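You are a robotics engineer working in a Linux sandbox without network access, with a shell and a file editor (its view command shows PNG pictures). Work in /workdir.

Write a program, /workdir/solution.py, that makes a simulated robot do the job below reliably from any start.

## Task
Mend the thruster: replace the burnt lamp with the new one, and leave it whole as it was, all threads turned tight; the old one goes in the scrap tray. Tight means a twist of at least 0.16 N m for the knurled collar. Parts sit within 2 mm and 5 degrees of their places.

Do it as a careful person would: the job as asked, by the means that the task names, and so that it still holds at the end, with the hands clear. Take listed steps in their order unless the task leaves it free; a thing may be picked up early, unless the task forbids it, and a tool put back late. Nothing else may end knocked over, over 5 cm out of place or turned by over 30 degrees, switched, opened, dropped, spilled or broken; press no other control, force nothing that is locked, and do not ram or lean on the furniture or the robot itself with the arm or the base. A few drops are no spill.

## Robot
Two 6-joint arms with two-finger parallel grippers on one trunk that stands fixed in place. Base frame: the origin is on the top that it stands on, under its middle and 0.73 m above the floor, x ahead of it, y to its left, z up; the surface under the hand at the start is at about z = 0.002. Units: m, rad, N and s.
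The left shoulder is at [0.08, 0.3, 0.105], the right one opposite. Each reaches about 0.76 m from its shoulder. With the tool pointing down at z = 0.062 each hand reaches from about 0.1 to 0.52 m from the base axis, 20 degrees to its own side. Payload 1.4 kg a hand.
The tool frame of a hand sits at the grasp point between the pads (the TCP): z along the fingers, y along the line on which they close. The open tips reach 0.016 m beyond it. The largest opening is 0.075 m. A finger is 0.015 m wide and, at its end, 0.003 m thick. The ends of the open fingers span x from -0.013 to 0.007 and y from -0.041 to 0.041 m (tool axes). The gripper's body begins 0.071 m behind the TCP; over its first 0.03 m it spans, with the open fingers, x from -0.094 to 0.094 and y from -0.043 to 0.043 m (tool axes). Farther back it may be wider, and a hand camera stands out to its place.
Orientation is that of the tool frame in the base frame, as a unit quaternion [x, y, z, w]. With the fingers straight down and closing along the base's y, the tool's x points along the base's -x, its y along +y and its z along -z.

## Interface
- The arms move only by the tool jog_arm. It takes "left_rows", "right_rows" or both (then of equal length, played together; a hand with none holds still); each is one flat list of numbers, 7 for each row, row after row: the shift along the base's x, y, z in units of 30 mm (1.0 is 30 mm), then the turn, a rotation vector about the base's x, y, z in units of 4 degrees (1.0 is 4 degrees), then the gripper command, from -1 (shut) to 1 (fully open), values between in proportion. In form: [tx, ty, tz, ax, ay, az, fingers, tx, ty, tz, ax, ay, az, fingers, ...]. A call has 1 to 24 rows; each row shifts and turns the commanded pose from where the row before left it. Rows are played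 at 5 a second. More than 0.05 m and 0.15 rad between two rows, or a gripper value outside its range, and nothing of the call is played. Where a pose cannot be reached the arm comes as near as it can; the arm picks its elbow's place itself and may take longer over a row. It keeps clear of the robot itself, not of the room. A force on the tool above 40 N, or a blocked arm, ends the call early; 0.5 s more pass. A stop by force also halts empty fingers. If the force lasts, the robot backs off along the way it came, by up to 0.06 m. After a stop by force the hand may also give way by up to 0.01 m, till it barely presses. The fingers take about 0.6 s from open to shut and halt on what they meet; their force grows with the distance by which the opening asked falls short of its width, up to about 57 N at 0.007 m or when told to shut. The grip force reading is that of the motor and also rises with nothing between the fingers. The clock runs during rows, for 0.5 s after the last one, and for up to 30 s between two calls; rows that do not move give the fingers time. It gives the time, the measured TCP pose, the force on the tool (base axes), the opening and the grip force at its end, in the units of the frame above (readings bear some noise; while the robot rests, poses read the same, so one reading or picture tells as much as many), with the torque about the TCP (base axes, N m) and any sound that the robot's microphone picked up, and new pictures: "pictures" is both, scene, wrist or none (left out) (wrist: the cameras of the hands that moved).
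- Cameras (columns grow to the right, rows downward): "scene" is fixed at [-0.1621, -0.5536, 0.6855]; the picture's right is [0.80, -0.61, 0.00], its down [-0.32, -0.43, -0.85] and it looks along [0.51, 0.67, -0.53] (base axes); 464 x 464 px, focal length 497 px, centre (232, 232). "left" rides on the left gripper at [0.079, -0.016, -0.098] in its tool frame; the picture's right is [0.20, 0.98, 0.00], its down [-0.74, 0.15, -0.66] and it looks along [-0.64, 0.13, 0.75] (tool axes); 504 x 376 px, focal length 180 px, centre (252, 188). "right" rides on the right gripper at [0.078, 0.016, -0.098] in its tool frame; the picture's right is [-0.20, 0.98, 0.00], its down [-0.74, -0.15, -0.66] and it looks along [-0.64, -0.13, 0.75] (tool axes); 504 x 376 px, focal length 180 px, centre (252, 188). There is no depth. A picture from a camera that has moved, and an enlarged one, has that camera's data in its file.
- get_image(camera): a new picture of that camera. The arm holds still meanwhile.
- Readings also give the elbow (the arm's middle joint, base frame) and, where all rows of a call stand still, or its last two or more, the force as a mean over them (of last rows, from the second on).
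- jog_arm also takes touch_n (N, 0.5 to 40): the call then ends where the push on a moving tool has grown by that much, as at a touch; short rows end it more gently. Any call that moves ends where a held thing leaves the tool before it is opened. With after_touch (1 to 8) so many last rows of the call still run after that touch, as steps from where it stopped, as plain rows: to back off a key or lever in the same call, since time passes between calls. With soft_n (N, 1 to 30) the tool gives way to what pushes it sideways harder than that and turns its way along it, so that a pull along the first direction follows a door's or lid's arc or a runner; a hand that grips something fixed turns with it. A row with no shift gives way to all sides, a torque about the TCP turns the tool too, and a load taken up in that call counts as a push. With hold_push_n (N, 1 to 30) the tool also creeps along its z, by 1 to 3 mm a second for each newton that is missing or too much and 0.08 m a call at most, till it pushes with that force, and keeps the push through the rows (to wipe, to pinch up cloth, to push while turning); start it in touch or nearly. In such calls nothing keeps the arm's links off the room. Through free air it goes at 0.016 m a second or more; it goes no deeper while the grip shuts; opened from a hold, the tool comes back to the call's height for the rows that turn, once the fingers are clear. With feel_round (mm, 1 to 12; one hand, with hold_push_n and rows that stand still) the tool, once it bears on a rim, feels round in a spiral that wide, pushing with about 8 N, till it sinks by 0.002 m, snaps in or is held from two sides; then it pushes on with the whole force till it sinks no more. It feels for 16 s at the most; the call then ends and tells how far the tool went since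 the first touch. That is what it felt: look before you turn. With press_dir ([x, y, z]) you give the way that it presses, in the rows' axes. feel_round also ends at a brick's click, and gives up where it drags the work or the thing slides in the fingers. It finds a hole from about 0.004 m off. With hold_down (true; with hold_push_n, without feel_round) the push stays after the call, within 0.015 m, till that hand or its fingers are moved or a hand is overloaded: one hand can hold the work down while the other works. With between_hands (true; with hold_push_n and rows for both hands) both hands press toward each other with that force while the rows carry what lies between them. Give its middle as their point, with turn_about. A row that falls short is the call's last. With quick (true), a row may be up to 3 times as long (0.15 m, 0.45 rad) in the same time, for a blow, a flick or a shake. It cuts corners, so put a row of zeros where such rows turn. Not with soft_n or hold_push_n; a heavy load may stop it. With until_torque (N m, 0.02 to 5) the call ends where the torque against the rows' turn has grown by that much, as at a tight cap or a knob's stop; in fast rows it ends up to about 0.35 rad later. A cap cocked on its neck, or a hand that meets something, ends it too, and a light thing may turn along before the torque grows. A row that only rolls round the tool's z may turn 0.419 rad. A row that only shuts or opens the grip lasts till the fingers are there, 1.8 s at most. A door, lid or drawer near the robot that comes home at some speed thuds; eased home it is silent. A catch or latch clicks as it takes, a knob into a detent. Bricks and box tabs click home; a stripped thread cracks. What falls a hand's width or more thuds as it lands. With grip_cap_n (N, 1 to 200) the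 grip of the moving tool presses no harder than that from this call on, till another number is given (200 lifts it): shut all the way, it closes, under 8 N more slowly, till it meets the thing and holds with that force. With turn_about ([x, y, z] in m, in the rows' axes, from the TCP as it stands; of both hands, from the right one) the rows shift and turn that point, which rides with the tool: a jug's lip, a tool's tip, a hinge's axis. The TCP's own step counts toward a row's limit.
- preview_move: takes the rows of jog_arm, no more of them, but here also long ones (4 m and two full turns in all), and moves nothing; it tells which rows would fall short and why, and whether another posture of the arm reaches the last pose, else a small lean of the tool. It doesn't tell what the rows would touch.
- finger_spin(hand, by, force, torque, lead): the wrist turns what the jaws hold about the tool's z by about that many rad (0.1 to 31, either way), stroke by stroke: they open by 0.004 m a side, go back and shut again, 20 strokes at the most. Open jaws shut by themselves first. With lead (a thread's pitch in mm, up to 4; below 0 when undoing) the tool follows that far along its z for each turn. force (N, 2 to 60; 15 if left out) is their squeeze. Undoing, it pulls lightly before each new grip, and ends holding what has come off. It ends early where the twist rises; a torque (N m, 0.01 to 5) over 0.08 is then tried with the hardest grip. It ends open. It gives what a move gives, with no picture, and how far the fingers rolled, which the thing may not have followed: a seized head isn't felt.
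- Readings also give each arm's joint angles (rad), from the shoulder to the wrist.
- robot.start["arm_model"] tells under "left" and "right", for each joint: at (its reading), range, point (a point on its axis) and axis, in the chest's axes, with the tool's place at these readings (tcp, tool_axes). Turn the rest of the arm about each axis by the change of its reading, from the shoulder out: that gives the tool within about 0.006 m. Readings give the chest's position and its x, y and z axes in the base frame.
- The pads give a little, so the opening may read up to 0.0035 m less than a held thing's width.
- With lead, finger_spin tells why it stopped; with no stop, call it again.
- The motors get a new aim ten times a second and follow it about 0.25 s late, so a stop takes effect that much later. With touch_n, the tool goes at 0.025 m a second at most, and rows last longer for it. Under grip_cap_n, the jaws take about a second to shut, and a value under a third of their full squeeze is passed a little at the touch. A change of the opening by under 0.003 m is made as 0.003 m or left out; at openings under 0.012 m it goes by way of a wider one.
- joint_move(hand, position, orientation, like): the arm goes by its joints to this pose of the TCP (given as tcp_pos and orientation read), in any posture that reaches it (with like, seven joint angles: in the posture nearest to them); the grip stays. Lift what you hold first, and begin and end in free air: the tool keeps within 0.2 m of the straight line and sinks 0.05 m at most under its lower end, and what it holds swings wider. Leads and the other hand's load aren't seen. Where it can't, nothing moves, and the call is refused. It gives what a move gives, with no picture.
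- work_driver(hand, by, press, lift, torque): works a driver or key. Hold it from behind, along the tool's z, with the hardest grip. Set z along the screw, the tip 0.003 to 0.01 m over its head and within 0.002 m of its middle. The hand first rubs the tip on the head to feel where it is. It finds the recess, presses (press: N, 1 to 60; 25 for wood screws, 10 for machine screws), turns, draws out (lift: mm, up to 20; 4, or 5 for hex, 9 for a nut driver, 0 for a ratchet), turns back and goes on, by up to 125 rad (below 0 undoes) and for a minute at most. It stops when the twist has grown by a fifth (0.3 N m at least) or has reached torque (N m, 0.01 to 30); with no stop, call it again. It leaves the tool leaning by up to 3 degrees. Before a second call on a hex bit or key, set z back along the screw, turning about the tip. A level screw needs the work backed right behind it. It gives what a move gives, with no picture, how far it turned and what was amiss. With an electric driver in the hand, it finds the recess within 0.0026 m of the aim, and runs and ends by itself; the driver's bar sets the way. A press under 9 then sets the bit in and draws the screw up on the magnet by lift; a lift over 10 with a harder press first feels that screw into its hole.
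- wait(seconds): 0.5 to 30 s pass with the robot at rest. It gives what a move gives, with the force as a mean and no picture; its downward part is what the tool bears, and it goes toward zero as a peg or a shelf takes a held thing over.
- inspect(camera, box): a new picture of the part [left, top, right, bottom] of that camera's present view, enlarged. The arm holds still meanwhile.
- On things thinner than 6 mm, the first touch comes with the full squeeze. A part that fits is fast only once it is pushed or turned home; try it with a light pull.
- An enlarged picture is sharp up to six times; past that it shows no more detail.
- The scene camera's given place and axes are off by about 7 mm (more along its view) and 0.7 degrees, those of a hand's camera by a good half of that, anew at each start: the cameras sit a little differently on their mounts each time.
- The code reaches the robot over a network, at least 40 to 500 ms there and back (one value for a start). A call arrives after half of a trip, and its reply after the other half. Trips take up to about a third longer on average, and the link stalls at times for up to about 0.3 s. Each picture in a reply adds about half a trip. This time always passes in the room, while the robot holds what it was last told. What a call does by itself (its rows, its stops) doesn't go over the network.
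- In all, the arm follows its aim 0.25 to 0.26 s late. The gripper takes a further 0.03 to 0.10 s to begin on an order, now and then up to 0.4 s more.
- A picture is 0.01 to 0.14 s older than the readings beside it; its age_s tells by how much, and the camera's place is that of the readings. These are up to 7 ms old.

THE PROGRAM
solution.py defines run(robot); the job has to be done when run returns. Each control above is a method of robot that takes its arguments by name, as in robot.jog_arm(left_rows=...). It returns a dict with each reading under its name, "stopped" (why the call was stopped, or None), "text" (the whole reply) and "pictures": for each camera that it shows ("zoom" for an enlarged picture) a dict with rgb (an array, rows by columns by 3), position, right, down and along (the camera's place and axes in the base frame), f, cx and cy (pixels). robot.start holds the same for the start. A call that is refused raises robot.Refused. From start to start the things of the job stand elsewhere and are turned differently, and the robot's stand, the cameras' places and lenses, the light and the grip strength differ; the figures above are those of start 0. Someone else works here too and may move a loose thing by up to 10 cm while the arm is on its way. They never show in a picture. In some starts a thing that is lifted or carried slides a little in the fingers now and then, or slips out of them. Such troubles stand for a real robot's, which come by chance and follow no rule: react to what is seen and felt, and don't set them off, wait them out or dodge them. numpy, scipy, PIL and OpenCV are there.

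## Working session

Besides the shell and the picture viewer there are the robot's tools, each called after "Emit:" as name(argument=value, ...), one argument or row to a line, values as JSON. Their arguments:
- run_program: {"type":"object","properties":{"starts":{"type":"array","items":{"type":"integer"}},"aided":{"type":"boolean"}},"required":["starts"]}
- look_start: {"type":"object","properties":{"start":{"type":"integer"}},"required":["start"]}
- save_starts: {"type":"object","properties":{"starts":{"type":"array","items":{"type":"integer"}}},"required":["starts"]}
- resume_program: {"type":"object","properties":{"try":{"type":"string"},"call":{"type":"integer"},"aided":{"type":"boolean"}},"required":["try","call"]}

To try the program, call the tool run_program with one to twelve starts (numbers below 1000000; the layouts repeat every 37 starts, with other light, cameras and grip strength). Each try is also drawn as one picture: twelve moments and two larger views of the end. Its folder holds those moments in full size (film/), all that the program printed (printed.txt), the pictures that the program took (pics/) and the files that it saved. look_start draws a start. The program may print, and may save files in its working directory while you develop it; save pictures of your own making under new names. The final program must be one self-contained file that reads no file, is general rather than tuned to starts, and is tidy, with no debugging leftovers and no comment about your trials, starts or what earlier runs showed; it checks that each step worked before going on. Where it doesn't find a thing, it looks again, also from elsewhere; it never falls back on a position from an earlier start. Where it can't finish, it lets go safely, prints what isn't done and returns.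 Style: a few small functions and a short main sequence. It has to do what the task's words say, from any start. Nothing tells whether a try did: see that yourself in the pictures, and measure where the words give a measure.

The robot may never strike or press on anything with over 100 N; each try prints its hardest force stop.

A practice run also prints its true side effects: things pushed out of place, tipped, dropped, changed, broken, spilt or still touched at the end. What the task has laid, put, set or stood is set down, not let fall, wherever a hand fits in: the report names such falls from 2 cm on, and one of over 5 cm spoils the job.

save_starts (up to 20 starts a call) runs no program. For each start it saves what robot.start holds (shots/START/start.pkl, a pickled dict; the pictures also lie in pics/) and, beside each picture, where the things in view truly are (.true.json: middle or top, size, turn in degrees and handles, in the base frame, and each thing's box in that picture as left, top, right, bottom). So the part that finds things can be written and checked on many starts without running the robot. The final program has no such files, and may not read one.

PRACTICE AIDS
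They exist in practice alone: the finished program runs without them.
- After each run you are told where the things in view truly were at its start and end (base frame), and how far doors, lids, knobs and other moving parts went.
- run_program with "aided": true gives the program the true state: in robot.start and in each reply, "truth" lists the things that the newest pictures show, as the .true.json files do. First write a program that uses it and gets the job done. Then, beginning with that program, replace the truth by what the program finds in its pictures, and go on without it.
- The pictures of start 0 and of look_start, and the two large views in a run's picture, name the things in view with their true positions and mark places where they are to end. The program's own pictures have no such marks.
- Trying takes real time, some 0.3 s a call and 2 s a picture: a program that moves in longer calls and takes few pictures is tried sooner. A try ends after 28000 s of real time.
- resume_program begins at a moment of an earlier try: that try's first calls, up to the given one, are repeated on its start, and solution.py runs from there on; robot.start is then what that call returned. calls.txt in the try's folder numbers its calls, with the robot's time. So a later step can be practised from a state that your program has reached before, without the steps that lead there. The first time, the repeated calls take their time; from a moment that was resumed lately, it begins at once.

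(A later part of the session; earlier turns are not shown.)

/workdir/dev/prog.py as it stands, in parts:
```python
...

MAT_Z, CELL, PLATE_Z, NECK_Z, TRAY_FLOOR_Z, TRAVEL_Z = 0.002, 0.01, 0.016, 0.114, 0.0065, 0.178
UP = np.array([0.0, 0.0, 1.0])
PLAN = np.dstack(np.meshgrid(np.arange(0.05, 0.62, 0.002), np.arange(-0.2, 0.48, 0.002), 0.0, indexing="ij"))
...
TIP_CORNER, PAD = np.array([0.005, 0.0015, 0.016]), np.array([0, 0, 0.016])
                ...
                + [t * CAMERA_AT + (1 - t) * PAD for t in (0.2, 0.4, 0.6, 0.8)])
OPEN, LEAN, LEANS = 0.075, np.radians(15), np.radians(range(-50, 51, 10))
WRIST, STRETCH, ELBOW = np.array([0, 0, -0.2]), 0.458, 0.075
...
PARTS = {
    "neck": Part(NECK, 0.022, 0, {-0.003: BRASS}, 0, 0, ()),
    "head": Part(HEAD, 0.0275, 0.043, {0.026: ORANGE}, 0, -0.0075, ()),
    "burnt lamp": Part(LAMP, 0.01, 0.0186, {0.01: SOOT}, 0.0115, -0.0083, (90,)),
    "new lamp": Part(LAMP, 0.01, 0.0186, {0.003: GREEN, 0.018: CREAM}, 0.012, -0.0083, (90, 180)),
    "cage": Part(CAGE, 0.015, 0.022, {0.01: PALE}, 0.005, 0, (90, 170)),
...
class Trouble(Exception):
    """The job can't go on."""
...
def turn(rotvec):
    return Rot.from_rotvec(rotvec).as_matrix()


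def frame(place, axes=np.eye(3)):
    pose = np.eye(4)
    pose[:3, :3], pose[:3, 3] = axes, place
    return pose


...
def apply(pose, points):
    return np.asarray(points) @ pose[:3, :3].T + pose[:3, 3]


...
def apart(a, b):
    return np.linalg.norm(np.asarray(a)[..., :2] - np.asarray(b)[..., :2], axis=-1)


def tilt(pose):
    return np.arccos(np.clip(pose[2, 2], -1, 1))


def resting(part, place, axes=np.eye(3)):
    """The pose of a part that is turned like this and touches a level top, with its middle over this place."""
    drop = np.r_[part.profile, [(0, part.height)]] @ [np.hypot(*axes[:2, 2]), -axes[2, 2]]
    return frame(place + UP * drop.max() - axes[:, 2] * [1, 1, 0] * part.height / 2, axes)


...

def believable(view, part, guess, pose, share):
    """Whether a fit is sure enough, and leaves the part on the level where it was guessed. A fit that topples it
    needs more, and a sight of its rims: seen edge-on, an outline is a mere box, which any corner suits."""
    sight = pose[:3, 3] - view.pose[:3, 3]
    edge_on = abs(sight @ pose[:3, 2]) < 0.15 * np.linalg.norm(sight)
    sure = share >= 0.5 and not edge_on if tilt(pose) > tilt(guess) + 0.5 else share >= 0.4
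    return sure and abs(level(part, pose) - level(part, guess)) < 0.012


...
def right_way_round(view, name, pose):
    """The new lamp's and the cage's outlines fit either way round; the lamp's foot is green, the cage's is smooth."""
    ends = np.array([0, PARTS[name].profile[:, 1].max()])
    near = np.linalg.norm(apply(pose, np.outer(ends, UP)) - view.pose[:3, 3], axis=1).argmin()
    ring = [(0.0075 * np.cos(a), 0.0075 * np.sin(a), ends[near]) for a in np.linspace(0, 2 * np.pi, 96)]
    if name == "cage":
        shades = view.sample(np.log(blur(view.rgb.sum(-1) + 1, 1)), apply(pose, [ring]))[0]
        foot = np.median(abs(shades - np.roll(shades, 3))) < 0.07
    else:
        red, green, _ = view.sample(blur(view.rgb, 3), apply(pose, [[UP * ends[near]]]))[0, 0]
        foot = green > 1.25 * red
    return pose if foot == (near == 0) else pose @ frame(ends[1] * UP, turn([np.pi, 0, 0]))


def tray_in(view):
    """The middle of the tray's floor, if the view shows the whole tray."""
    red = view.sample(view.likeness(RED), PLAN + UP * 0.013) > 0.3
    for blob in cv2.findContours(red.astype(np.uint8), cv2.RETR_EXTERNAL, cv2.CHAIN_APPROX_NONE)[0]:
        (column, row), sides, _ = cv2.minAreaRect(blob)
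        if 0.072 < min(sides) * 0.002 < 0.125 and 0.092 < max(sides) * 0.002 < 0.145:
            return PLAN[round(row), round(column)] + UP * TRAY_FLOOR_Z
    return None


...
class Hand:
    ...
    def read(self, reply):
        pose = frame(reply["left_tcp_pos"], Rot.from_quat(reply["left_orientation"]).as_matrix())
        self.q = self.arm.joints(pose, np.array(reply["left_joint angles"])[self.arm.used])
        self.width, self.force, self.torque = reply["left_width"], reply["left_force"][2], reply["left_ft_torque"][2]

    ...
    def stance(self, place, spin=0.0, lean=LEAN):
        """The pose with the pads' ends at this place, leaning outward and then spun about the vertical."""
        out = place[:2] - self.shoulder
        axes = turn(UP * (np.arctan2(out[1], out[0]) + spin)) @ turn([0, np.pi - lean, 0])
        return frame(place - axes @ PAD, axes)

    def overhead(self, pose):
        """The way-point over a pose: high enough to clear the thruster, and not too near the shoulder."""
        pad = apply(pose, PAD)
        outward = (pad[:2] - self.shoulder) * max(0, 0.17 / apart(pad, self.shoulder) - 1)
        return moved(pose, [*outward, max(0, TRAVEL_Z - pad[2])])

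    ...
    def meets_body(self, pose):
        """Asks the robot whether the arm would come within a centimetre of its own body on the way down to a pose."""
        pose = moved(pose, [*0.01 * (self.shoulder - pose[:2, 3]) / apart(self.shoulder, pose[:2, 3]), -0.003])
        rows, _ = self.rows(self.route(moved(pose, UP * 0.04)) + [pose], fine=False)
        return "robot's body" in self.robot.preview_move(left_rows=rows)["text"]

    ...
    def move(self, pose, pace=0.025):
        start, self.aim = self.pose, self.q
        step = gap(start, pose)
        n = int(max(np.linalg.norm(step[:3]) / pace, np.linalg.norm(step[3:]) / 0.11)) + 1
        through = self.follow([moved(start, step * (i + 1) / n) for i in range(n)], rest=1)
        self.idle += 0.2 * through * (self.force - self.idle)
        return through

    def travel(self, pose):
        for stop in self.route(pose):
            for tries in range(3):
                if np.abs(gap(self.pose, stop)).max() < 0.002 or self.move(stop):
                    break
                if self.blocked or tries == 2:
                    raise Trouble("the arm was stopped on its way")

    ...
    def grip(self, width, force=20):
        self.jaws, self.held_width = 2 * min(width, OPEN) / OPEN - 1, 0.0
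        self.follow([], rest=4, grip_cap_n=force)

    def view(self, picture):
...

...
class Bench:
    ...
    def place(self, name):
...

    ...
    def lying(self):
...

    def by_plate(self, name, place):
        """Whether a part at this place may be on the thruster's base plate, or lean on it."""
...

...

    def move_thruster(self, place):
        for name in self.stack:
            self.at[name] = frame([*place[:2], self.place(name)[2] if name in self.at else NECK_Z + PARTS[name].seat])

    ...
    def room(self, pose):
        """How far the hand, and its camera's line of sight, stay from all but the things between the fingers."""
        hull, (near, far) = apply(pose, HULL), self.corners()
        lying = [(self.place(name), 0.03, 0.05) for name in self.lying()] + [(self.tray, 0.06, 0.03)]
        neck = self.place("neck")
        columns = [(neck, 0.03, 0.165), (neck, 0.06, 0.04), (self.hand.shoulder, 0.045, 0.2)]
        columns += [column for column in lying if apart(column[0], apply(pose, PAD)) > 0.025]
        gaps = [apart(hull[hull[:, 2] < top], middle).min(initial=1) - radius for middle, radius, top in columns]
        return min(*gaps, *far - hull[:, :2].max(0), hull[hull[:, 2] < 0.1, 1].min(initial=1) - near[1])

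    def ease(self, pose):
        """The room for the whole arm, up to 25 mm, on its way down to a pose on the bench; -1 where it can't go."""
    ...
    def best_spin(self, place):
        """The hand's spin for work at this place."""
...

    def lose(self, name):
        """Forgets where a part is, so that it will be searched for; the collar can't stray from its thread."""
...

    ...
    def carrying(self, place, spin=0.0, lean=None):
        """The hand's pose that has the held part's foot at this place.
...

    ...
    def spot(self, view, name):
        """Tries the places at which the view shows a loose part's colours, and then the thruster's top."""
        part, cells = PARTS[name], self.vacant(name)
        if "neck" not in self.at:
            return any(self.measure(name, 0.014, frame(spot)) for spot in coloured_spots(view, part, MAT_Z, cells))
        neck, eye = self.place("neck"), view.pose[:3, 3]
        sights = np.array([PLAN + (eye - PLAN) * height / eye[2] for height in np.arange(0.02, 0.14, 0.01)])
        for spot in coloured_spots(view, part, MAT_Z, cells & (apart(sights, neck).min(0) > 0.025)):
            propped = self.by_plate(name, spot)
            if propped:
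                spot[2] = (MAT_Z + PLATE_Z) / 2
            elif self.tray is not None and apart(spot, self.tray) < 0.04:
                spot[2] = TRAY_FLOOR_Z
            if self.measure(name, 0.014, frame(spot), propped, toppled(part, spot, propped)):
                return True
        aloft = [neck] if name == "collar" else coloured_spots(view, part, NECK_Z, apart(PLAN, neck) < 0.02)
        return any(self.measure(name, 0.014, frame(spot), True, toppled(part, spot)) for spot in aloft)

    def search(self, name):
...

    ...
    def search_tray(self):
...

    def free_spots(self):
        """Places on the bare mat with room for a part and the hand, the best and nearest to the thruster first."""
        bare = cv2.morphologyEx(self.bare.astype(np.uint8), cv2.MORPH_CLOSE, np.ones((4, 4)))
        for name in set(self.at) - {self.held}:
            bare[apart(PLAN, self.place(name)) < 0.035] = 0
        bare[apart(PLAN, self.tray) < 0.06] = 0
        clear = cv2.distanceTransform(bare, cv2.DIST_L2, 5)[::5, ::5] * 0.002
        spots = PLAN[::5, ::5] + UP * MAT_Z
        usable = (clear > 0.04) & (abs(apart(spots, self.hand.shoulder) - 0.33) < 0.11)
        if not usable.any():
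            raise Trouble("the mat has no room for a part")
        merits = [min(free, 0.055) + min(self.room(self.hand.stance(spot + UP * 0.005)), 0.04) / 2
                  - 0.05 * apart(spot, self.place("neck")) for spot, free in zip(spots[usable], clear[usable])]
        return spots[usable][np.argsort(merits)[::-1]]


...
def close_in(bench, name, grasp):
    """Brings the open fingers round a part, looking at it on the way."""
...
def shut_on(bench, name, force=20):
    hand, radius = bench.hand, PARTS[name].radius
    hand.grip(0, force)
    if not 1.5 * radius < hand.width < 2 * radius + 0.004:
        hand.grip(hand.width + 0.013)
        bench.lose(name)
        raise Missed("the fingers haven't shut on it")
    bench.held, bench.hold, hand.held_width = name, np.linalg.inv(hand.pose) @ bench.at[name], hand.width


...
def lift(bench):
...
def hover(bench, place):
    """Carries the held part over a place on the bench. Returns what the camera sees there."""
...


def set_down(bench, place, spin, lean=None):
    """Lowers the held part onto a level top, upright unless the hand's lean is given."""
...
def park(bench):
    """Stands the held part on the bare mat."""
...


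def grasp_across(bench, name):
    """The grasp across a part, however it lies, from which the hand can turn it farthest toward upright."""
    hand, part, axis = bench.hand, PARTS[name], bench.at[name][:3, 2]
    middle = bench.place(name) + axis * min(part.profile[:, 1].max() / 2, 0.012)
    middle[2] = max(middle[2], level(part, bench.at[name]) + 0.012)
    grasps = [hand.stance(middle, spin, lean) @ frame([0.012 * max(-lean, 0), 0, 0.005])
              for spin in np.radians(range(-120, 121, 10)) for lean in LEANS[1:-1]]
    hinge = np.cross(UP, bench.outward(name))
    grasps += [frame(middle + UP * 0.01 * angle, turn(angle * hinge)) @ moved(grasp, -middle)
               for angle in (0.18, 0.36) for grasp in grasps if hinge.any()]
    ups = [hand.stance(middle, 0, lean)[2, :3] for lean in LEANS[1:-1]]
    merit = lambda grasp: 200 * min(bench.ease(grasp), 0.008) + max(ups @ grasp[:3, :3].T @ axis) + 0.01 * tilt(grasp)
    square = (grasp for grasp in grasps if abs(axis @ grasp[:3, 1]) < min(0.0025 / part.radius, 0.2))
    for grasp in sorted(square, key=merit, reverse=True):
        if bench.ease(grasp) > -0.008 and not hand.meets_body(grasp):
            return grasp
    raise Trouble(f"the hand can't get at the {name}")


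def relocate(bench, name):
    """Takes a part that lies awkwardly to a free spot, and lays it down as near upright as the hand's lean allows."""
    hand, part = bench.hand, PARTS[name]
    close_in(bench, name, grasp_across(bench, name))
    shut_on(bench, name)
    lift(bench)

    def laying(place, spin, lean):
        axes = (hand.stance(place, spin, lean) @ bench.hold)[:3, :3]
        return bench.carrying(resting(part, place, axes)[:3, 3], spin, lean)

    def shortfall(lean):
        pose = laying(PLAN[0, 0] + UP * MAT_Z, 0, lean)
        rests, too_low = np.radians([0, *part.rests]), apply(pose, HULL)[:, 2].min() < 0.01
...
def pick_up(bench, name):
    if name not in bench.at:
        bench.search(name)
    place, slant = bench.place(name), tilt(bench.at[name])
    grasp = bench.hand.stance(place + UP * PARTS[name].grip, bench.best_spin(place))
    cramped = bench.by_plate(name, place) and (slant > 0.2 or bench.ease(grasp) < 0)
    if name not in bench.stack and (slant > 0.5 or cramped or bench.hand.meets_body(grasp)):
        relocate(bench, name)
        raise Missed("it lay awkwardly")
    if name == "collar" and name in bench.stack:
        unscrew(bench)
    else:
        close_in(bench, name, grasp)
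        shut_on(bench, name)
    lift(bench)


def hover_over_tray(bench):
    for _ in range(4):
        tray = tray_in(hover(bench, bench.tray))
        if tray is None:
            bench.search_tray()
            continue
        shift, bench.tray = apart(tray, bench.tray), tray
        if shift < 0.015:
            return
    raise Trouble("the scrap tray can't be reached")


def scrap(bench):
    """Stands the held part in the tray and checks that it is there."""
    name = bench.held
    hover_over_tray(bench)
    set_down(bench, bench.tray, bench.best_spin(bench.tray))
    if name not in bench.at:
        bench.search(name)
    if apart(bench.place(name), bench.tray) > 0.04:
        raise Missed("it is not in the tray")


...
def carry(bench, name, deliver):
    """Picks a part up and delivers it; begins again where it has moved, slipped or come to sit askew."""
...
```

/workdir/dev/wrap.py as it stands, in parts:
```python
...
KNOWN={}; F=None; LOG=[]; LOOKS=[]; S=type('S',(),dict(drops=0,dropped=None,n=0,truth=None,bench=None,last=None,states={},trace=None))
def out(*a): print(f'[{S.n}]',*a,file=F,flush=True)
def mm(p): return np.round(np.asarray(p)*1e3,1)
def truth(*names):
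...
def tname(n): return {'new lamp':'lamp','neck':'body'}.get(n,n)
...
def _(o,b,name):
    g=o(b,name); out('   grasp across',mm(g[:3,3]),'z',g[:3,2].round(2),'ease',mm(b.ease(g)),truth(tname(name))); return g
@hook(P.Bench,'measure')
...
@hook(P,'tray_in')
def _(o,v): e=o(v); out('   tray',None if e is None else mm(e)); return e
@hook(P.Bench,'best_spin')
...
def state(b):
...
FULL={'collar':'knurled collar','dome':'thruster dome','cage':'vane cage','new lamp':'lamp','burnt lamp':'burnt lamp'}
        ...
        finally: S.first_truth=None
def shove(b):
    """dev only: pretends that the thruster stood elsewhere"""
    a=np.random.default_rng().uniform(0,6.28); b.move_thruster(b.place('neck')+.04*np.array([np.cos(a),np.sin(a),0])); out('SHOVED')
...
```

```bash
cd /workdir && python3 - <<'E'
s=open('dev/prog_059.py').read()
def rep(a,b):
    global s
    assert s.count(a)==1,(s.count(a),a)
    s=s.replace(a,b)
rep('''MAT_Z, CELL, PLATE_Z, NECK_Z, TRAY_FLOOR_Z, TRAVEL_Z = 0.002, 0.01, 0.016, 0.114, 0.0065, 0.178
''','''MAT_Z, CELL, PLATE_Z, NECK_Z, TRAVEL_Z = 0.002, 0.01, 0.016, 0.114, 0.178
TRAY_FLOOR_Z, TRAY_RIM_Z, TRAY_SIZE = 0.0065, 0.024, np.array([0.1, 0.08])
''')
rep('''OPEN, LEAN, LEANS =''','''JAWS = np.array([(x, side, z) for x in (-0.006, 0.006) for side in (-1, -0.7, 0.7, 1) for z in (0.016, 0.008, 0, -0.008)])
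OPEN, LEAN, LEANS =''')
rep('''def believable(view, part, guess, pose, share):
    """Whether a fit is sure enough, and leaves the part on the level where it was guessed. A fit that topples it
    needs more, and a sight of its rims: seen edge-on, an outline is a mere box, which any corner suits."""
    sight = pose[:3, 3] - view.pose[:3, 3]
    edge_on = abs(sight @ pose[:3, 2]) < 0.15 * np.linalg.norm(sight)
    sure = share >= 0.5 and not edge_on if tilt(pose) > tilt(guess) + 0.5 else share >= 0.4
''','''def edge_on(view, pose):
    """Whether the view shows neither end of a part."""
    sight = pose[:3, 3] - view.pose[:3, 3]
    return abs(sight @ pose[:3, 2]) < 0.15 * np.linalg.norm(sight)


def believable(view, part, guess, pose, share):
    """Whether a fit is sure enough, and leaves the part on the level where it was guessed. A fit that topples it
    needs more, and a sight of its rims: seen edge-on, an outline is a mere box, which any corner suits."""
    sure = share >= 0.5 and not edge_on(view, pose) if tilt(pose) > tilt(guess) + 0.5 else share >= 0.4
''')
rep('''    return pose if foot == (near == 0) else pose @''','''    return pose if foot == (near == 0) or edge_on(view, pose) else pose @''')
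rep('''    """The middle of the tray's floor, if the view shows the whole tray."""''','''    """The pose of the tray's floor, with x along its length, if the view shows the whole tray."""''')
rep('''(column, row), sides, _ = cv2.minAreaRect(blob)''','''(column, row), sides, angle = cv2.minAreaRect(blob)''')
rep('''            return PLAN[round(row), round(column)] + UP * TRAY_FLOOR_Z
''','''            heading = np.radians(90 * (sides[0] > sides[1]) - angle)
            return frame(PLAN[round(row), round(column)] + UP * TRAY_FLOOR_Z, turn(UP * heading))
''')
rep('''    def move_thruster(self, place):''','''    def off_tray(self, points):
        """How far points lie outside the tray's rim; below zero they are within it."""
        return (abs(apply(np.linalg.inv(self.tray), points)[..., :2]) - TRAY_SIZE / 2).max(-1)

    def finger_room(self, name, grasp):
        """How far the open fingers round a part stay from the tray's wall, up to 4 mm; below zero they cross it."""
        jaws, side = apply(grasp, JAWS * [1, PARTS[name].radius + 0.012, 1]), np.sign(self.off_tray(apply(grasp, PAD)))
        return (side * self.off_tray(jaws[jaws[:, 2] < TRAY_RIM_Z + 0.003])).min(initial=0.004)

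    def move_thruster(self, place):''')
rep('''[(self.tray, 0.06, 0.03)]''','''[(self.tray[:3, 3], 0.06, 0.03)]''')
rep('''self.tray is not None and apart(spot, self.tray) < 0.04:''','''self.tray is not None and self.off_tray(spot) < 0:''')
rep('''bare[apart(PLAN, self.tray) < 0.06] = 0''','''bare[self.off_tray(PLAN) < 0.008] = 0''')
rep('''    hand, radius = bench.hand, PARTS[name].radius
    hand.grip(0, force)
    if not 1.5 * radius < hand.width < 2 * radius + 0.004:''','''    hand, part = bench.hand, PARTS[name]
    span = part.height if abs(hand.pose[:3, 1] @ bench.at[name][:3, 2]) > 0.9 else 2 * part.radius
    hand.grip(0, force)
    if not 0.75 * span < hand.width < span + 0.004:''')
rep('''    """The grasp across a part, however it lies, from which the hand can turn it farthest toward upright."""''',
'''    """The grasp across a part, however it lies, from which the hand can turn it farthest toward upright.
    Where its flank is against something, it is taken by its ends."""''')
rep('''    merit = lambda grasp: 200 * min(bench.ease(grasp), 0.008) + max(ups @ grasp[:3, :3].T @ axis) + 0.01 * tilt(grasp)
    square = (grasp for grasp in grasps if abs(axis @ grasp[:3, 1]) < min(0.0025 / part.radius, 0.2))
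    for grasp in sorted(square, key=merit, reverse=True):
        if bench.ease(grasp) > -0.008 and not hand.meets_body(grasp):
''','''    room = lambda grasp: min(bench.ease(grasp), 0.008, bench.finger_room(name, grasp) + 0.004)
    merit = lambda grasp: 200 * room(grasp) + max(ups @ grasp[:3, :3].T @ axis) + 0.01 * tilt(grasp)
    square = (grasp for grasp in grasps if not min(0.0025 / part.radius, 0.2) < abs(axis @ grasp[:3, 1]) < 0.98)
    for grasp in sorted(square, key=merit, reverse=True):
        if room(grasp) > -0.008 and not hand.meets_body(grasp):
''')
rep('''    cramped = bench.by_plate(name, place) and (slant > 0.2 or bench.ease(grasp) < 0)
''','''    cramped = bench.finger_room(name, grasp) < 0 or bench.by_plate(name, place) and (slant > 0.2 or bench.ease(grasp) < 0)
''')
rep('''        tray = tray_in(hover(bench, bench.tray))''','''        tray = tray_in(hover(bench, bench.tray[:3, 3]))''')
rep('''shift, bench.tray = apart(tray, bench.tray), tray''','''shift, bench.tray = apart(tray[:3, 3], bench.tray[:3, 3]), tray''')
rep('''set_down(bench, bench.tray, bench.best_spin(bench.tray))''','''set_down(bench, bench.tray[:3, 3], bench.best_spin(bench.tray[:3, 3]))''')
rep('''    if apart(bench.place(name), bench.tray) > 0.04:''','''    if bench.off_tray(bench.place(name)) > -0.005:''')
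open('dev/prog.py','w').write(s)
w=open('dev/wrap.py').read()
w=w.replace("out('   tray',None if e is None else mm(e)); return e","out('   tray',None if e is None else mm(e[:3,3]),'' if e is None else round(np.degrees(np.arctan2(e[1,0],e[0,0])))); return e")
w=w.replace("'ease',mm(b.ease(g)),truth(tname(name))); return g","'ease',mm(b.ease(g)),'fingers',mm(b.finger_room(name,g)),'endwise' if abs(g[:3,1]@b.at[name][:3,2])>.9 else '',truth(tname(name))); return g")
w=w.replace("def shove(b):",'''def tray_trials(b,trials):
    """dev only: puts parts beside the tray (standing, lying along its wall, or let fall) and has the program fetch them"""
    h=b.hand; gone=set(); rng=np.random.default_rng()
    for k,(name,how) in enumerate(trials):
        if name in gone: continue
        part=P.PARTS[name]
        def berths(g):
            B=[(P.apply(b.tray,[sx*(.05+g),t*.025,0])*[1,1,0]+P.UP*P.MAT_Z,b.tray[:3,0]*sx) for sx in(-1,1) for t in(-1,0,1)]
            B+=[(P.apply(b.tray,[t*.03,sy*(.04+g),0])*[1,1,0]+P.UP*P.MAT_Z,b.tray[:3,1]*sy) for sy in(-1,1) for t in(-1,0,1)]
            B=[x for x in B if .2<P.apart(x[0],h.shoulder)<.4 and P.apart(x[0],b.place('neck'))>.11 and all(P.apart(x[0],b.place(o))>.06 for o in b.lying() if o!=name)]
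            return [B[i] for i in rng.permutation(len(B))]
        def spin_for(p,d):
            o=p[:2]-h.shoulder; return (np.arctan2(d[1],d[0])-np.arctan2(o[1],o[0])+np.pi/2)%np.pi-np.pi/2
        def put(b):
            B=berths(part.radius+(.002 if how=='stand' else .012))
            if not B: raise P.Trouble('no berth')
            if how=='stand':
                p,n=max(B,key=lambda x:min(b.ease(h.stance(x[0]+P.UP*.005,spin_for(*x))),.01)); P.hover(b,p); P.set_down(b,p,spin_for(p,n))
            else:
                p,n=B[0]; h.travel(h.stance(p+P.UP*.11,spin_for(p,n),P.LEAN+rng.uniform(0,.4))); b.held=None; h.grip(h.width+.013)
            b.lose(name); KNOWN.pop(FULL[name],None)
        def lay():
            if name not in b.at: b.search(name)
            mid=b.place(name)+P.UP*.01; mid[2]=max(mid[2],.014)
            g=max((h.stance(mid,s,l)@P.frame([.012*max(-l,0),0,.005]) for s in np.radians(range(-120,121,10)) for l in np.radians([-40,40])),key=lambda g:min(b.ease(g),.008))
            P.close_in(b,name,g); P.shut_on(b,name); P.lift(b)
            lean=max(np.radians([-40,40]),key=lambda l:P.tilt(h.stance(mid,0,l)@b.hold))
            pose=lambda p,s:b.carrying(P.resting(part,p,(h.stance(p,s,lean)@b.hold)[:3,:3])[:3,3],s,lean)
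            C=[(p,spin_for(p,np.cross(P.UP,n))) for p,n in berths(part.radius+.007)]
            if not C: raise P.Trouble('no berth')
            p,s=max(C,key=lambda x:min(b.ease(pose(*x)),.01)); P.hover(b,p)
            orig=h.grip; h.grip=lambda w,force=20:orig(h.width+.005,force)
            try: P.set_down(b,p,s,lean)
            finally: del h.grip
            b.lose(name); KNOWN.pop(FULL[name],None)
        try:
            lay() if how=='lie' else P.carry(b,name,put)
            S.states[20+k]=state(b); out('PUT',20+k,name,how); n0=S.n; first=[]; tray=KNOWN['scrap tray']
            def first_truth(b):
                t=KNOWN.get(FULL[name]); tr=KNOWN['scrap tray']
                if t and not first:
                    a=np.radians(tr['yaw']); d=np.subtract(t['centre'],tr['centre'])[:2]; l=np.abs([d[0]*np.cos(a)+d[1]*np.sin(a),d[1]*np.cos(a)-d[0]*np.sin(a)])-[.05,.04]
                    first.append(f"gap{(l.max()-part.radius)*1e3:.0f} t{t['tilt']}")
            S.first_truth=first_truth
            try: P.carry(b,name,P.park); res='ok'
            except (P.Trouble,P.Missed) as e:
                res=f'FAIL {e}'; gone.add(name)
                if b.held: h.grip(h.width+.013); b.held=None
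                h.move(h.overhead(h.pose),.012)
            first_truth(b); t=KNOWN.get(FULL[name],{}); b.search_tray(); now=KNOWN['scrap tray']
            out('TRIAL',20+k,name,how,*first,'->',res,f'calls {n0}+{S.n-n0}','end tilt',t.get('tilt'),'tray moved',mm(P.apart(now['centre'],tray['centre'])),now['yaw']-tray['yaw'])
        except (P.Trouble,P.Missed) as e:
            out('TRIAL setup failed',name,how,e)
            if b.held: P.park(b)
        finally: S.first_truth=None
def shove(b):''')
open('dev/wrap.py','w').write(w)
E
awk 'length>120{print FILENAME": "FNR" "length}' dev/prog.py; python3 -m pyflakes dev/prog.py 2>/dev/null
cat > solution.py <<'E'
import sys; sys.path.insert(0,'/workdir/dev')
import wrap
T=[('new lamp','stand'),('new lamp','lie'),('cage','fall'),('dome','stand'),('cage','lie'),('collar','stand'),('dome','fall')]
def run(robot): wrap.run(robot,stop=5,before={4:lambda b:wrap.tray_trials(b,T)})
E
python3 -c "
import sys; sys.path.insert(0,'dev'); import wrap"
```

```text
dev/prog.py: 27 122
dev/prog.py: 1065 122
```

Emit:
run_program(
  starts=[28,18,21,34],
  aided=true,
)

```text
start 28: the program ran to its end; ended at 2928 s after 1758 calls; force stops 0; side effects: none; picture: runs/062_start28/film.png
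truly, at the start (base frame, m): thruster body middle [0.358, 0.058, 0.058], turned -44.0 degrees; lamp middle [0.246, 0.048, 0.012], turned 119.0 degrees; thruster dome middle [0.358, 0.058, 0.132], turned -44.0 degrees; knurled collar middle [0.358, 0.058, 0.114], turned -44.0 degrees; scrap top [0.3, 0.283, 0.006], turned -90.0 degrees; landing leg middle [0.441, -0.263, 0.044], turned 180.0 degrees; landing leg middle [0.441, -0.219, 0.044], turned -180.0 degrees; white fuel tank middle [0.34, -0.262, 0.024], turned -90.0 degrees; scrap tray middle [0.3, 0.283, 0.013], turned -90.0 degrees; orange fuel tank middle [0.34, -0.202, 0.024], turned -90.0 degrees; landing leg middle [0.441, -0.175, 0.044], turned -180.0 degrees; moon base middle [0.37, -0.412, 0.037], turned -90.0 degrees; landing leg middle [0.441, -0.131, 0.044], turned -180.0 degrees; white fuel tank middle [0.28, -0.137, 0.024], turned -90.0 degrees; leaflet middle [0.644, 0.177, 0.133], turned -90.0 degrees; leaflet middle [0.644, -0.442, 0.133], turned -90.0 degrees
truly, at the end (base frame, m): thruster body middle [0.358, 0.058, 0.058], turned -44.0 degrees; lamp middle [0.479, 0.323, 0.012], turned -71.0 degrees; vane cage middle [0.269, 0.004, 0.013], turned 63.0 degrees; thruster dome middle [0.371, 0.424, 0.018], turned 92.0 degrees; knurled collar middle [0.409, 0.163, 0.01], turned 152.0 degrees; burnt lamp middle [0.302, 0.275, 0.016], turned -11.0 degrees; scrap top [0.298, 0.273, 0.006], turned -89.0 degrees; landing leg middle [0.441, -0.263, 0.044], turned 180.0 degrees; landing leg middle [0.441, -0.219, 0.044], turned -180.0 degrees; white fuel tank middle [0.34, -0.262, 0.024], turned -90.0 degrees; orange fuel tank middle [0.34, -0.202, 0.024], turned -90.0 degrees; landing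 leg middle [0.441, -0.175, 0.044], turned -180.0 degrees; moon base middle [0.37, -0.412, 0.037], turned -90.0 degrees; landing leg middle [0.441, -0.131, 0.044], turned -180.0 degrees; scrap tray middle [0.298, 0.273, 0.013], turned -89.0 degrees; white fuel tank middle [0.28, -0.137, 0.024], turned -90.0 degrees
Once more for the new lamp: it lay awkwardly.
Once more for the new lamp: it lay awkwardly.
Once more for the new lamp: it lay awkwardly.
Once more for the dome: it lay awkwardly.
Once more for the cage: it lay awkwardly.
Once more for the cage: it lay awkwardly.
Once more for the cage: it lay awkwardly.
Once more for the cage: it lies otherwise than it seemed.
Once more for the cage: it lies otherwise than it seemed.
Once more for the cage: it lies otherwise than it seemed.
Once more for the cage: it lies otherwise than it seemed.
Once more for the cage: it lies otherwise than it seemed.
Once more for the cage: it lies otherwise than it seemed.
Once more for the cage: it lay awkwardly.
Once more for the cage: it lay awkwardly.
Once more for the cage: it lay awkwardly.
Once more for the cage: it lay awkwardly.
Once more for the cage: it lies otherwise than it seemed.
Once more for the cage: it lies otherwise than it seemed.
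Once more for the cage: it lay awkwardly.
Once more for the cage: it lay awkwardly.
Once more for the collar: it lay awkwardly.

start 18: the program ran to its end; ended at 1813 s after 795 calls; force stops 2, the hardest at 40 N; side effects: none; picture: runs/062_start18/film.png
truly, at the start (base frame, m): thruster body middle [0.436, 0.153, 0.058], turned -115.0 degrees; lamp middle [0.261, 0.107, 0.012], turned 26.0 degrees; thruster dome middle [0.436, 0.153, 0.132], turned -115.0 degrees; knurled collar middle [0.436, 0.153, 0.114], turned -115.0 degrees; scrap top [0.271, 0.199, 0.006], turned 11.0 degrees; landing leg middle [0.441, -0.213, 0.044], turned 180.0 degrees; moon base middle [0.37, -0.362, 0.037], turned -90.0 degrees; white fuel tank middle [0.34, -0.212, 0.024], turned -90.0 degrees; landing leg middle [0.441, -0.169, 0.044], turned -180.0 degrees; orange fuel tank middle [0.27, -0.212, 0.024], turned -90.0 degrees; orange fuel tank middle [0.34, -0.152, 0.024], turned -90.0 degrees; scrap tray middle [0.271, 0.199, 0.013], turned 11.0 degrees; landing leg middle [0.441, -0.125, 0.044], turned -180.0 degrees; landing leg middle [0.441, -0.081, 0.044], turned -180.0 degrees; leaflet middle [0.644, 0.233, 0.133], turned -90.0 degrees; white fuel tank middle [0.28, -0.087, 0.024], turned -90.0 degrees
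truly, at the end (base frame, m): thruster body middle [0.434, 0.154, 0.058], turned -110.0 degrees; lamp middle [0.214, 0.165, 0.012], turned -170.0 degrees; vane cage middle [0.32, 0.313, 0.013], turned -87.0 degrees; thruster dome middle [0.401, 0.274, 0.02], turned -97.0 degrees; knurled collar middle [0.371, 0.052, 0.01], turned -72.0 degrees; burnt lamp middle [0.434, 0.153, 0.115], turned -109.0 degrees; scrap top [0.278, 0.196, 0.006], turned 11.0 degrees; landing leg middle [0.441, -0.213, 0.044], turned 180.0 degrees; moon base middle [0.37, -0.362, 0.037], turned -90.0 degrees; white fuel tank middle [0.34, -0.212, 0.024], turned -90.0 degrees; landing leg middle [0.441, -0.169, 0.044], turned -180.0 degrees; orange fuel tank middle [0.27, -0.212, 0.024], turned -90.0 degrees; orange fuel tank middle [0.34, -0.152, 0.024], turned -90.0 degrees; landing leg middle [0.441, -0.125, 0.044], turned -180.0 degrees; landing leg middle [0.441, -0.081, 0.044], turned -180.0 degrees; white fuel tank middle [0.28, -0.087, 0.024], turned -90.0 degrees
Once more for the new lamp: it has moved.
Once more for the new lamp: it has moved.
Once more for the new lamp: it has moved.
Once more for the cage: it has moved.
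Once more for the cage: it has moved.
Can't put the burnt lamp in the scrap tray: the arm was stopped on its way.
Not done: put the burnt lamp in the scrap tray

start 21: the program ran to its end; ended at 2696 s after 1265 calls; force stops 0; side effects: none; picture: runs/062_start21/film.png
truly, at the start (base frame, m): thruster body middle [0.428, 0.157, 0.058], turned -68.0 degrees; lamp middle [0.272, 0.104, 0.012], turned -130.0 degrees; thruster dome middle [0.428, 0.157, 0.132], turned -68.0 degrees; knurled collar middle [0.428, 0.157, 0.114], turned -68.0 degrees; scrap top [0.3, 0.283, 0.006], turned -90.0 degrees; landing leg middle [0.441, -0.263, 0.044], turned 180.0 degrees; landing leg middle [0.441, -0.219, 0.044], turned -180.0 degrees; white fuel tank middle [0.34, -0.262, 0.024], turned -90.0 degrees; scrap tray middle [0.3, 0.283, 0.013], turned -90.0 degrees; landing leg middle [0.441, -0.175, 0.044], turned -180.0 degrees; orange fuel tank middle [0.34, -0.202, 0.024], turned -90.0 degrees; moon base middle [0.37, -0.412, 0.037], turned -90.0 degrees; orange fuel tank middle [0.27, -0.262, 0.024], turned -90.0 degrees; landing leg middle [0.441, -0.131, 0.044], turned -180.0 degrees; white fuel tank middle [0.28, -0.137, 0.024], turned -90.0 degrees; leaflet middle [0.644, 0.183, 0.133], turned -90.0 degrees
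truly, at the end (base frame, m): thruster body middle [0.427, 0.157, 0.058], turned -68.0 degrees; lamp middle [0.28, 0.134, 0.012], turned 4.0 degrees; vane cage middle [0.275, 0.423, 0.015], turned 2.0 degrees; thruster dome middle [0.256, 0.003, 0.019], turned 101.0 degrees; knurled collar middle [0.37, 0.053, 0.01], turned 1.0 degrees; burnt lamp middle [0.308, 0.281, 0.016], turned -50.0 degrees; scrap top [0.304, 0.279, 0.006], turned -91.0 degrees; landing leg middle [0.441, -0.263, 0.044], turned 180.0 degrees; landing leg middle [0.441, -0.219, 0.044], turned -180.0 degrees; white fuel tank middle [0.34, -0.262, 0.024], turned -90.0 degrees; landing leg middle [0.441, -0.175, 0.044], turned -180.0 degrees; orange fuel tank middle [0.34, -0.202, 0.024], turned -90.0 degrees; moon base middle [0.37, -0.412, 0.037], turned -90.0 degrees; orange fuel tank middle [0.27, -0.262, 0.024], turned -90.0 degrees; landing leg middle [0.441, -0.131, 0.044], turned -180.0 degrees; scrap tray middle [0.304, 0.279, 0.013], turned -91.0 degrees
Once more for the new lamp: it lay awkwardly.
Once more for the new lamp: it slipped out of the fingers.
Once more for the new lamp: it lay awkwardly.
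Once more for the new lamp: it lay awkwardly.
Once more for the collar: it slipped out of the fingers.
Once more for the collar: it lay awkwardly.
Once more for the dome: it lay awkwardly.
Once more for the dome: it lies otherwise than it seemed.
Once more for the dome: it has moved.
Once more for the dome: it lies otherwise than it seemed.
Once more for the dome: it lies otherwise than it seemed.
Once more for the dome: it lies otherwise than it seemed.
Once more for the dome: it has moved.
Once more for the dome: it lies otherwise than it seemed.
Once more for the dome: it lies otherwise than it seemed.
Once more for the dome: it lies otherwise than it seemed.
Once more for the dome: it lies otherwise than it seemed.
Once more for the dome: it lies otherwise than it seemed.
Once more for the dome: it lies otherwise than it seemed.
Once more for the dome: it lies otherwise than it seemed.
Once more for the dome: it lies otherwise than it seemed.
Once more for the dome: it lies otherwise than it seemed.
Once more for the dome: it lies otherwise than it seemed.
Once more for the dome: it lies otherwise than it seemed.
Once more for the dome: it lies otherwise than it seemed.
Once more for the dome: it lies otherwise than it seemed.

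start 34: the program ran to its end; ended at 2416 s after 1419 calls; force stops 0; side effects: none; picture: runs/062_start34/film.png
truly, at the start (base frame, m): thruster body middle [0.33, 0.188, 0.058], turned -88.0 degrees; lamp middle [0.235, 0.212, 0.012], turned 162.0 degrees; thruster dome middle [0.33, 0.188, 0.132], turned -88.0 degrees; knurled collar middle [0.33, 0.188, 0.114], turned -88.0 degrees; landing leg middle [0.391, -0.213, 0.044], turned 180.0 degrees; landing leg middle [0.391, -0.169, 0.044], turned -180.0 degrees; moon base middle [0.32, -0.362, 0.037], turned -90.0 degrees; white fuel tank middle [0.29, -0.212, 0.024], turned -90.0 degrees; landing leg middle [0.391, -0.125, 0.044], turned -180.0 degrees; scrap tray middle [0.25, 0.333, 0.013], turned -90.0 degrees; leaflet middle [0.596, 0.248, 0.133], turned -91.0 degrees; orange fuel tank middle [0.29, -0.152, 0.024], turned -90.0 degrees; leaflet middle [0.594, -0.392, 0.133], turned -90.0 degrees; orange fuel tank middle [0.22, -0.212, 0.024], turned -90.0 degrees; landing leg middle [0.391, -0.081, 0.044], turned -180.0 degrees; white fuel tank middle [0.23, -0.087, 0.024], turned -90.0 degrees
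truly, at the end (base frame, m): thruster body middle [0.328, 0.187, 0.058], turned -85.0 degrees; lamp middle [0.36, 0.383, 0.012], turned 95.0 degrees; vane cage middle [0.326, 0.046, 0.013], turned 8.0 degrees; thruster dome middle [0.37, 0.312, 0.02], turned -33.0 degrees; knurled collar middle [0.24, 0.113, 0.01], turned 79.0 degrees; burnt lamp middle [0.252, 0.327, 0.016], turned -101.0 degrees; scrap top [0.247, 0.328, 0.006], turned -94.0 degrees; landing leg middle [0.391, -0.213, 0.044], turned 180.0 degrees; landing leg middle [0.391, -0.169, 0.044], turned -180.0 degrees; moon base middle [0.32, -0.362, 0.037], turned -90.0 degrees; white fuel tank middle [0.29, -0.212, 0.024], turned -90.0 degrees; landing leg middle [0.391, -0.125, 0.044], turned -180.0 degrees; scrap tray middle [0.247, 0.328, 0.013], turned -94.0 degrees; orange fuel tank middle [0.29, -0.152, 0.024], turned -90.0 degrees; leaflet middle [0.594, -0.392, 0.133], turned -90.0 degrees; orange fuel tank middle [0.22, -0.212, 0.024], turned -90.0 degrees
Once more for the new lamp: it lay awkwardly.
Once more for the cage: it lay awkwardly.
Once more for the cage: it lay awkwardly.
Once more for the dome: it lay awkwardly.
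Once more for the collar: it lay awkwardly.
Once more for the dome: it lay awkwardly.
Once more for the dome: it lay awkwardly.
Once more for the dome: it lay awkwardly.
Once more for the dome: it lay awkwardly.
Once more for the dome: it lay awkwardly.
```

```bash
cd /workdir; cp dev/prog_059.py solution.py; for s in 28 18 21 34; do echo == $s; grep -E "TRIAL|endwise" runs/062_start$s/trace.txt | cut -c1-170; done; echo; grep -n -E "PUT|TRIAL|jog_arm|searched|grasp across" runs/062_start18/trace.txt | cut -c1-200 | tail -50
```

```text
== 28
[411] TRIAL 20 new lamp stand gap1 t0 -> ok calls 303+108 end tilt 0 tray moved 3.2 -2.0
[463]    grasp across [305.6 343.9  26.5] z [-0.   0.3 -0.9] ease 20.0 fingers 4.0 endwise lamp[0.306, 0.347, 0.012]y-87t90 burnt lamp[0.357, 0.058, 0.115]y-44t0
[617] TRIAL 21 new lamp lie gap12 t90 -> ok calls 457+160 end tilt 0 tray moved 0.0 0.0
[699] TRIAL 22 cage fall gap107 t0 -> ok calls 646+53 end tilt 0 tray moved 0.0 0.0
[858] TRIAL 23 dome stand gap2 t0 -> ok calls 747+111 end tilt 0 tray moved 2.8 2.0
[1497] TRIAL 24 cage lie gap9 t166 -> ok calls 903+594 end tilt 0 tray moved 0.0 0.0
[1662] TRIAL 25 collar stand gap3 t0 -> ok calls 1543+119 end tilt 0 tray moved 0.0 0.0
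[1710] TRIAL 26 dome fall gap79 t125 -> FAIL the hand can't get at the dome calls 1693+17 end tilt 125 tray moved 0.0 0.0
== 18
[370] TRIAL 20 new lamp stand gap2 t0 -> ok calls 308+62 end tilt 0 tray moved 3.6 0.0
[616] TRIAL 21 new lamp lie gap9 t90 -> FAIL the arm was stopped on its way calls 419+197 end tilt 90 tray moved 0.0 0.0
[674] TRIAL setup failed cage fall the arm was stopped on its way
[677] TRIAL setup failed dome stand the arm was stopped on its way
[705] TRIAL setup failed cage lie the arm was stopped on its way
[764] TRIAL setup failed collar stand the hand can't get at the collar
[791] TRIAL setup failed dome fall the arm was stopped on its way
== 21
[416] TRIAL 20 new lamp stand gap1 t0 -> ok calls 308+108 end tilt 0 tray moved 2.0 -1.0
[472]    grasp across [306.  345.9  27.3] z [ 0.1  0.5 -0.9] ease 18.4 fingers 4.0 endwise lamp[0.306, 0.349, 0.012]y90t90 burnt lamp[0.427, 0.157, 0.115]y-67t0
[509]    grasp across [314.1 345.8  26.9] z [-0.   0.3 -0.9] ease 16.7 fingers 4.0 endwise lamp[0.315, 0.349, 0.012]y83t90 burnt lamp[0.427, 0.157, 0.115]y-67t0
[653] TRIAL 21 new lamp lie gap9 t90 -> ok calls 466+187 end tilt 0 tray moved 4.5 0.0
[693] TRIAL 22 cage fall gap79 t90 -> FAIL the hand can't get at the cage calls 684+9 end tilt 90 tray moved 0.0 0.0
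[739] TRIAL setup failed dome stand something is in the way of the dome
[938] TRIAL 25 collar stand gap2 t0 -> ok calls 806+132 end tilt 0 tray moved 1.0 0.0
[1219] TRIAL 26 dome fall gap73 t156 -> FAIL the dome keeps getting away calls 967+252 end tilt 156 tray moved 0.0 0.0
== 34
[408] TRIAL 20 new lamp stand gap3 t0 -> ok calls 293+115 end tilt 0 tray moved 4.5 -5.0
[421] TRIAL setup failed new lamp lie the fingers haven't shut on it
[621] TRIAL 22 cage fall gap56 t166 -> ok calls 451+170 end tilt 0 tray moved 0.0 0.0
[782] TRIAL 23 dome stand gap6 t0 -> ok calls 671+111 end tilt 0 tray moved 2.2 1.0
[822] TRIAL setup failed cage lie something is in the way of the cage
[997] TRIAL 25 collar stand gap5 t0 -> ok calls 888+109 end tilt 0 tray moved 1.0 0.0
[1373] TRIAL 26 dome fall gap72 t156 -> ok calls 1026+347 end tilt 0 tray moved 0.0 0.0

103:[308] PUT 20 new lamp stand
105:[313]   !! searched new lamp [266.6 246.7   2. ] 0 lamp[0.266, 0.25, 0.012]y-24t0 burnt lamp[0.434, 0.153, 0.115]y-109t0
122:[370] TRIAL 20 new lamp stand gap2 t0 -> ok calls 308+62 end tilt 0 tray moved 3.6 0.0
140:[419] PUT 21 new lamp lie
208:[469]   !! searched new lamp [364.9 408.    3.4] 15 lamp[0.214, 0.165, 0.012]y-170t90 burnt lamp[0.434, 0.153, 0.115]y-109t0
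268:[518]   !! searched new lamp [439.4 159.3 122. ] 0 lamp[0.214, 0.165, 0.012]y-170t90 burnt lamp[0.434, 0.153, 0.115]y-109t0
314:[557]   !! searched new lamp [315.2 252.   13.7] 89 lamp[0.214, 0.165, 0.012]y-170t90 burnt lamp[0.434, 0.153, 0.115]y-109t0
316:[558]    grasp across [313.4 261.8  29.5] z [ 0.1 -0.6 -0.8] ease 25.0 fingers 4.0  lamp[0.214, 0.165, 0.012]y-170t90 burnt lamp[0.434, 0.153, 0.115]y-109t0
363:[607]   !! searched new lamp [366.2 403.1  11.7] 86 lamp[0.214, 0.165, 0.012]y-170t90 burnt lamp[0.434, 0.153, 0.115]y-109t0
366:[608]    grasp across [364.5 412.2  24.8] z [ 0. -0. -1.] ease 15.3 fingers 4.0  lamp[0.214, 0.165, 0.012]y-170t90 burnt lamp[0.434, 0.153, 0.115]y-109t0
367:[612]   !! jog_arm: stopped in row 7 (left hand): the force on the tool passed its limit at 40 N (the readings are from after the stop); the commanded pose is now the measured one stopped in row 7
370:[616] TRIAL 21 new lamp lie gap9 t90 -> FAIL the arm was stopped on its way calls 419+197 end tilt 90 tray moved 0.0 0.0
373:[617]    grasp across [319.8 310.5  26.7] z [-0.1  0.5 -0.9] ease 10.6 fingers 2.9  vane cage[0.32, 0.313, 0.013]y-87t0
383:[630]   !! searched cage [369.8 460.3   2. ] 0 vane cage[0.32, 0.313, 0.013]y-87t0
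396:[645]   !! searched cage [369.8 460.6   2. ] 0 vane cage[0.32, 0.313, 0.013]y-87t0
429:[674]   !! jog_arm:  left hand out of reach, approached as far as the arm can: row 3 (row 3: the arm would meet the robot's body; short by 0.013 m and 0.035 rad) w 0.0481
430:[674]   !! searched cage [369.8 460.6   2. ] 0 vane cage[0.32, 0.313, 0.013]y-87t0
431:[674] TRIAL setup failed cage fall the arm was stopped on its way
433:[677]   !! jog_arm: stopped in row 6 (left hand): the force on the tool passed its limit at 40 N (the readings are from after the stop); the commanded pose is now the measured one stopped in row 6
434:[677] TRIAL setup failed dome stand the arm was stopped on its way
466:[705]   !! jog_arm:  left hand out of reach, approached as far as the arm can: row 2 (row 2: the arm would meet the robot's body; short by 0.016 m and 0.052 rad) w 0.0481
467:[705]   !! searched cage [369.8 460.6   2. ] 0 vane cage[0.32, 0.313, 0.013]y-87t0
468:[705] TRIAL setup failed cage lie the arm was stopped on its way
529:[764] TRIAL setup failed collar stand the hand can't get at the collar
542:[776]    grasp across [401.7 272.6  24.8] z [-0.1 -0.2 -1. ] ease 8.9 fingers 4.0  thruster dome[0.401, 0.274, 0.02]y-97t0
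548:[791]   !! jog_arm:  left hand out of reach, approached as far as the arm can: row 6 (row 6: the arm would meet the robot's body; short by 0.01 m and 0.035 rad) w 0.0601
549:[791]   !! searched dome [400.9 270.8   2. ] 0 thruster dome[0.401, 0.274, 0.02]y-97t0
550:[791] TRIAL setup failed dome fall the arm was stopped on its way
552:[792]   !! jog_arm:  left hand out of reach, approached as far as the arm can: row 1 (row 1: the arm would meet the robot's body; short by 0.029 m and 0.052 rad) w 0.0601
```

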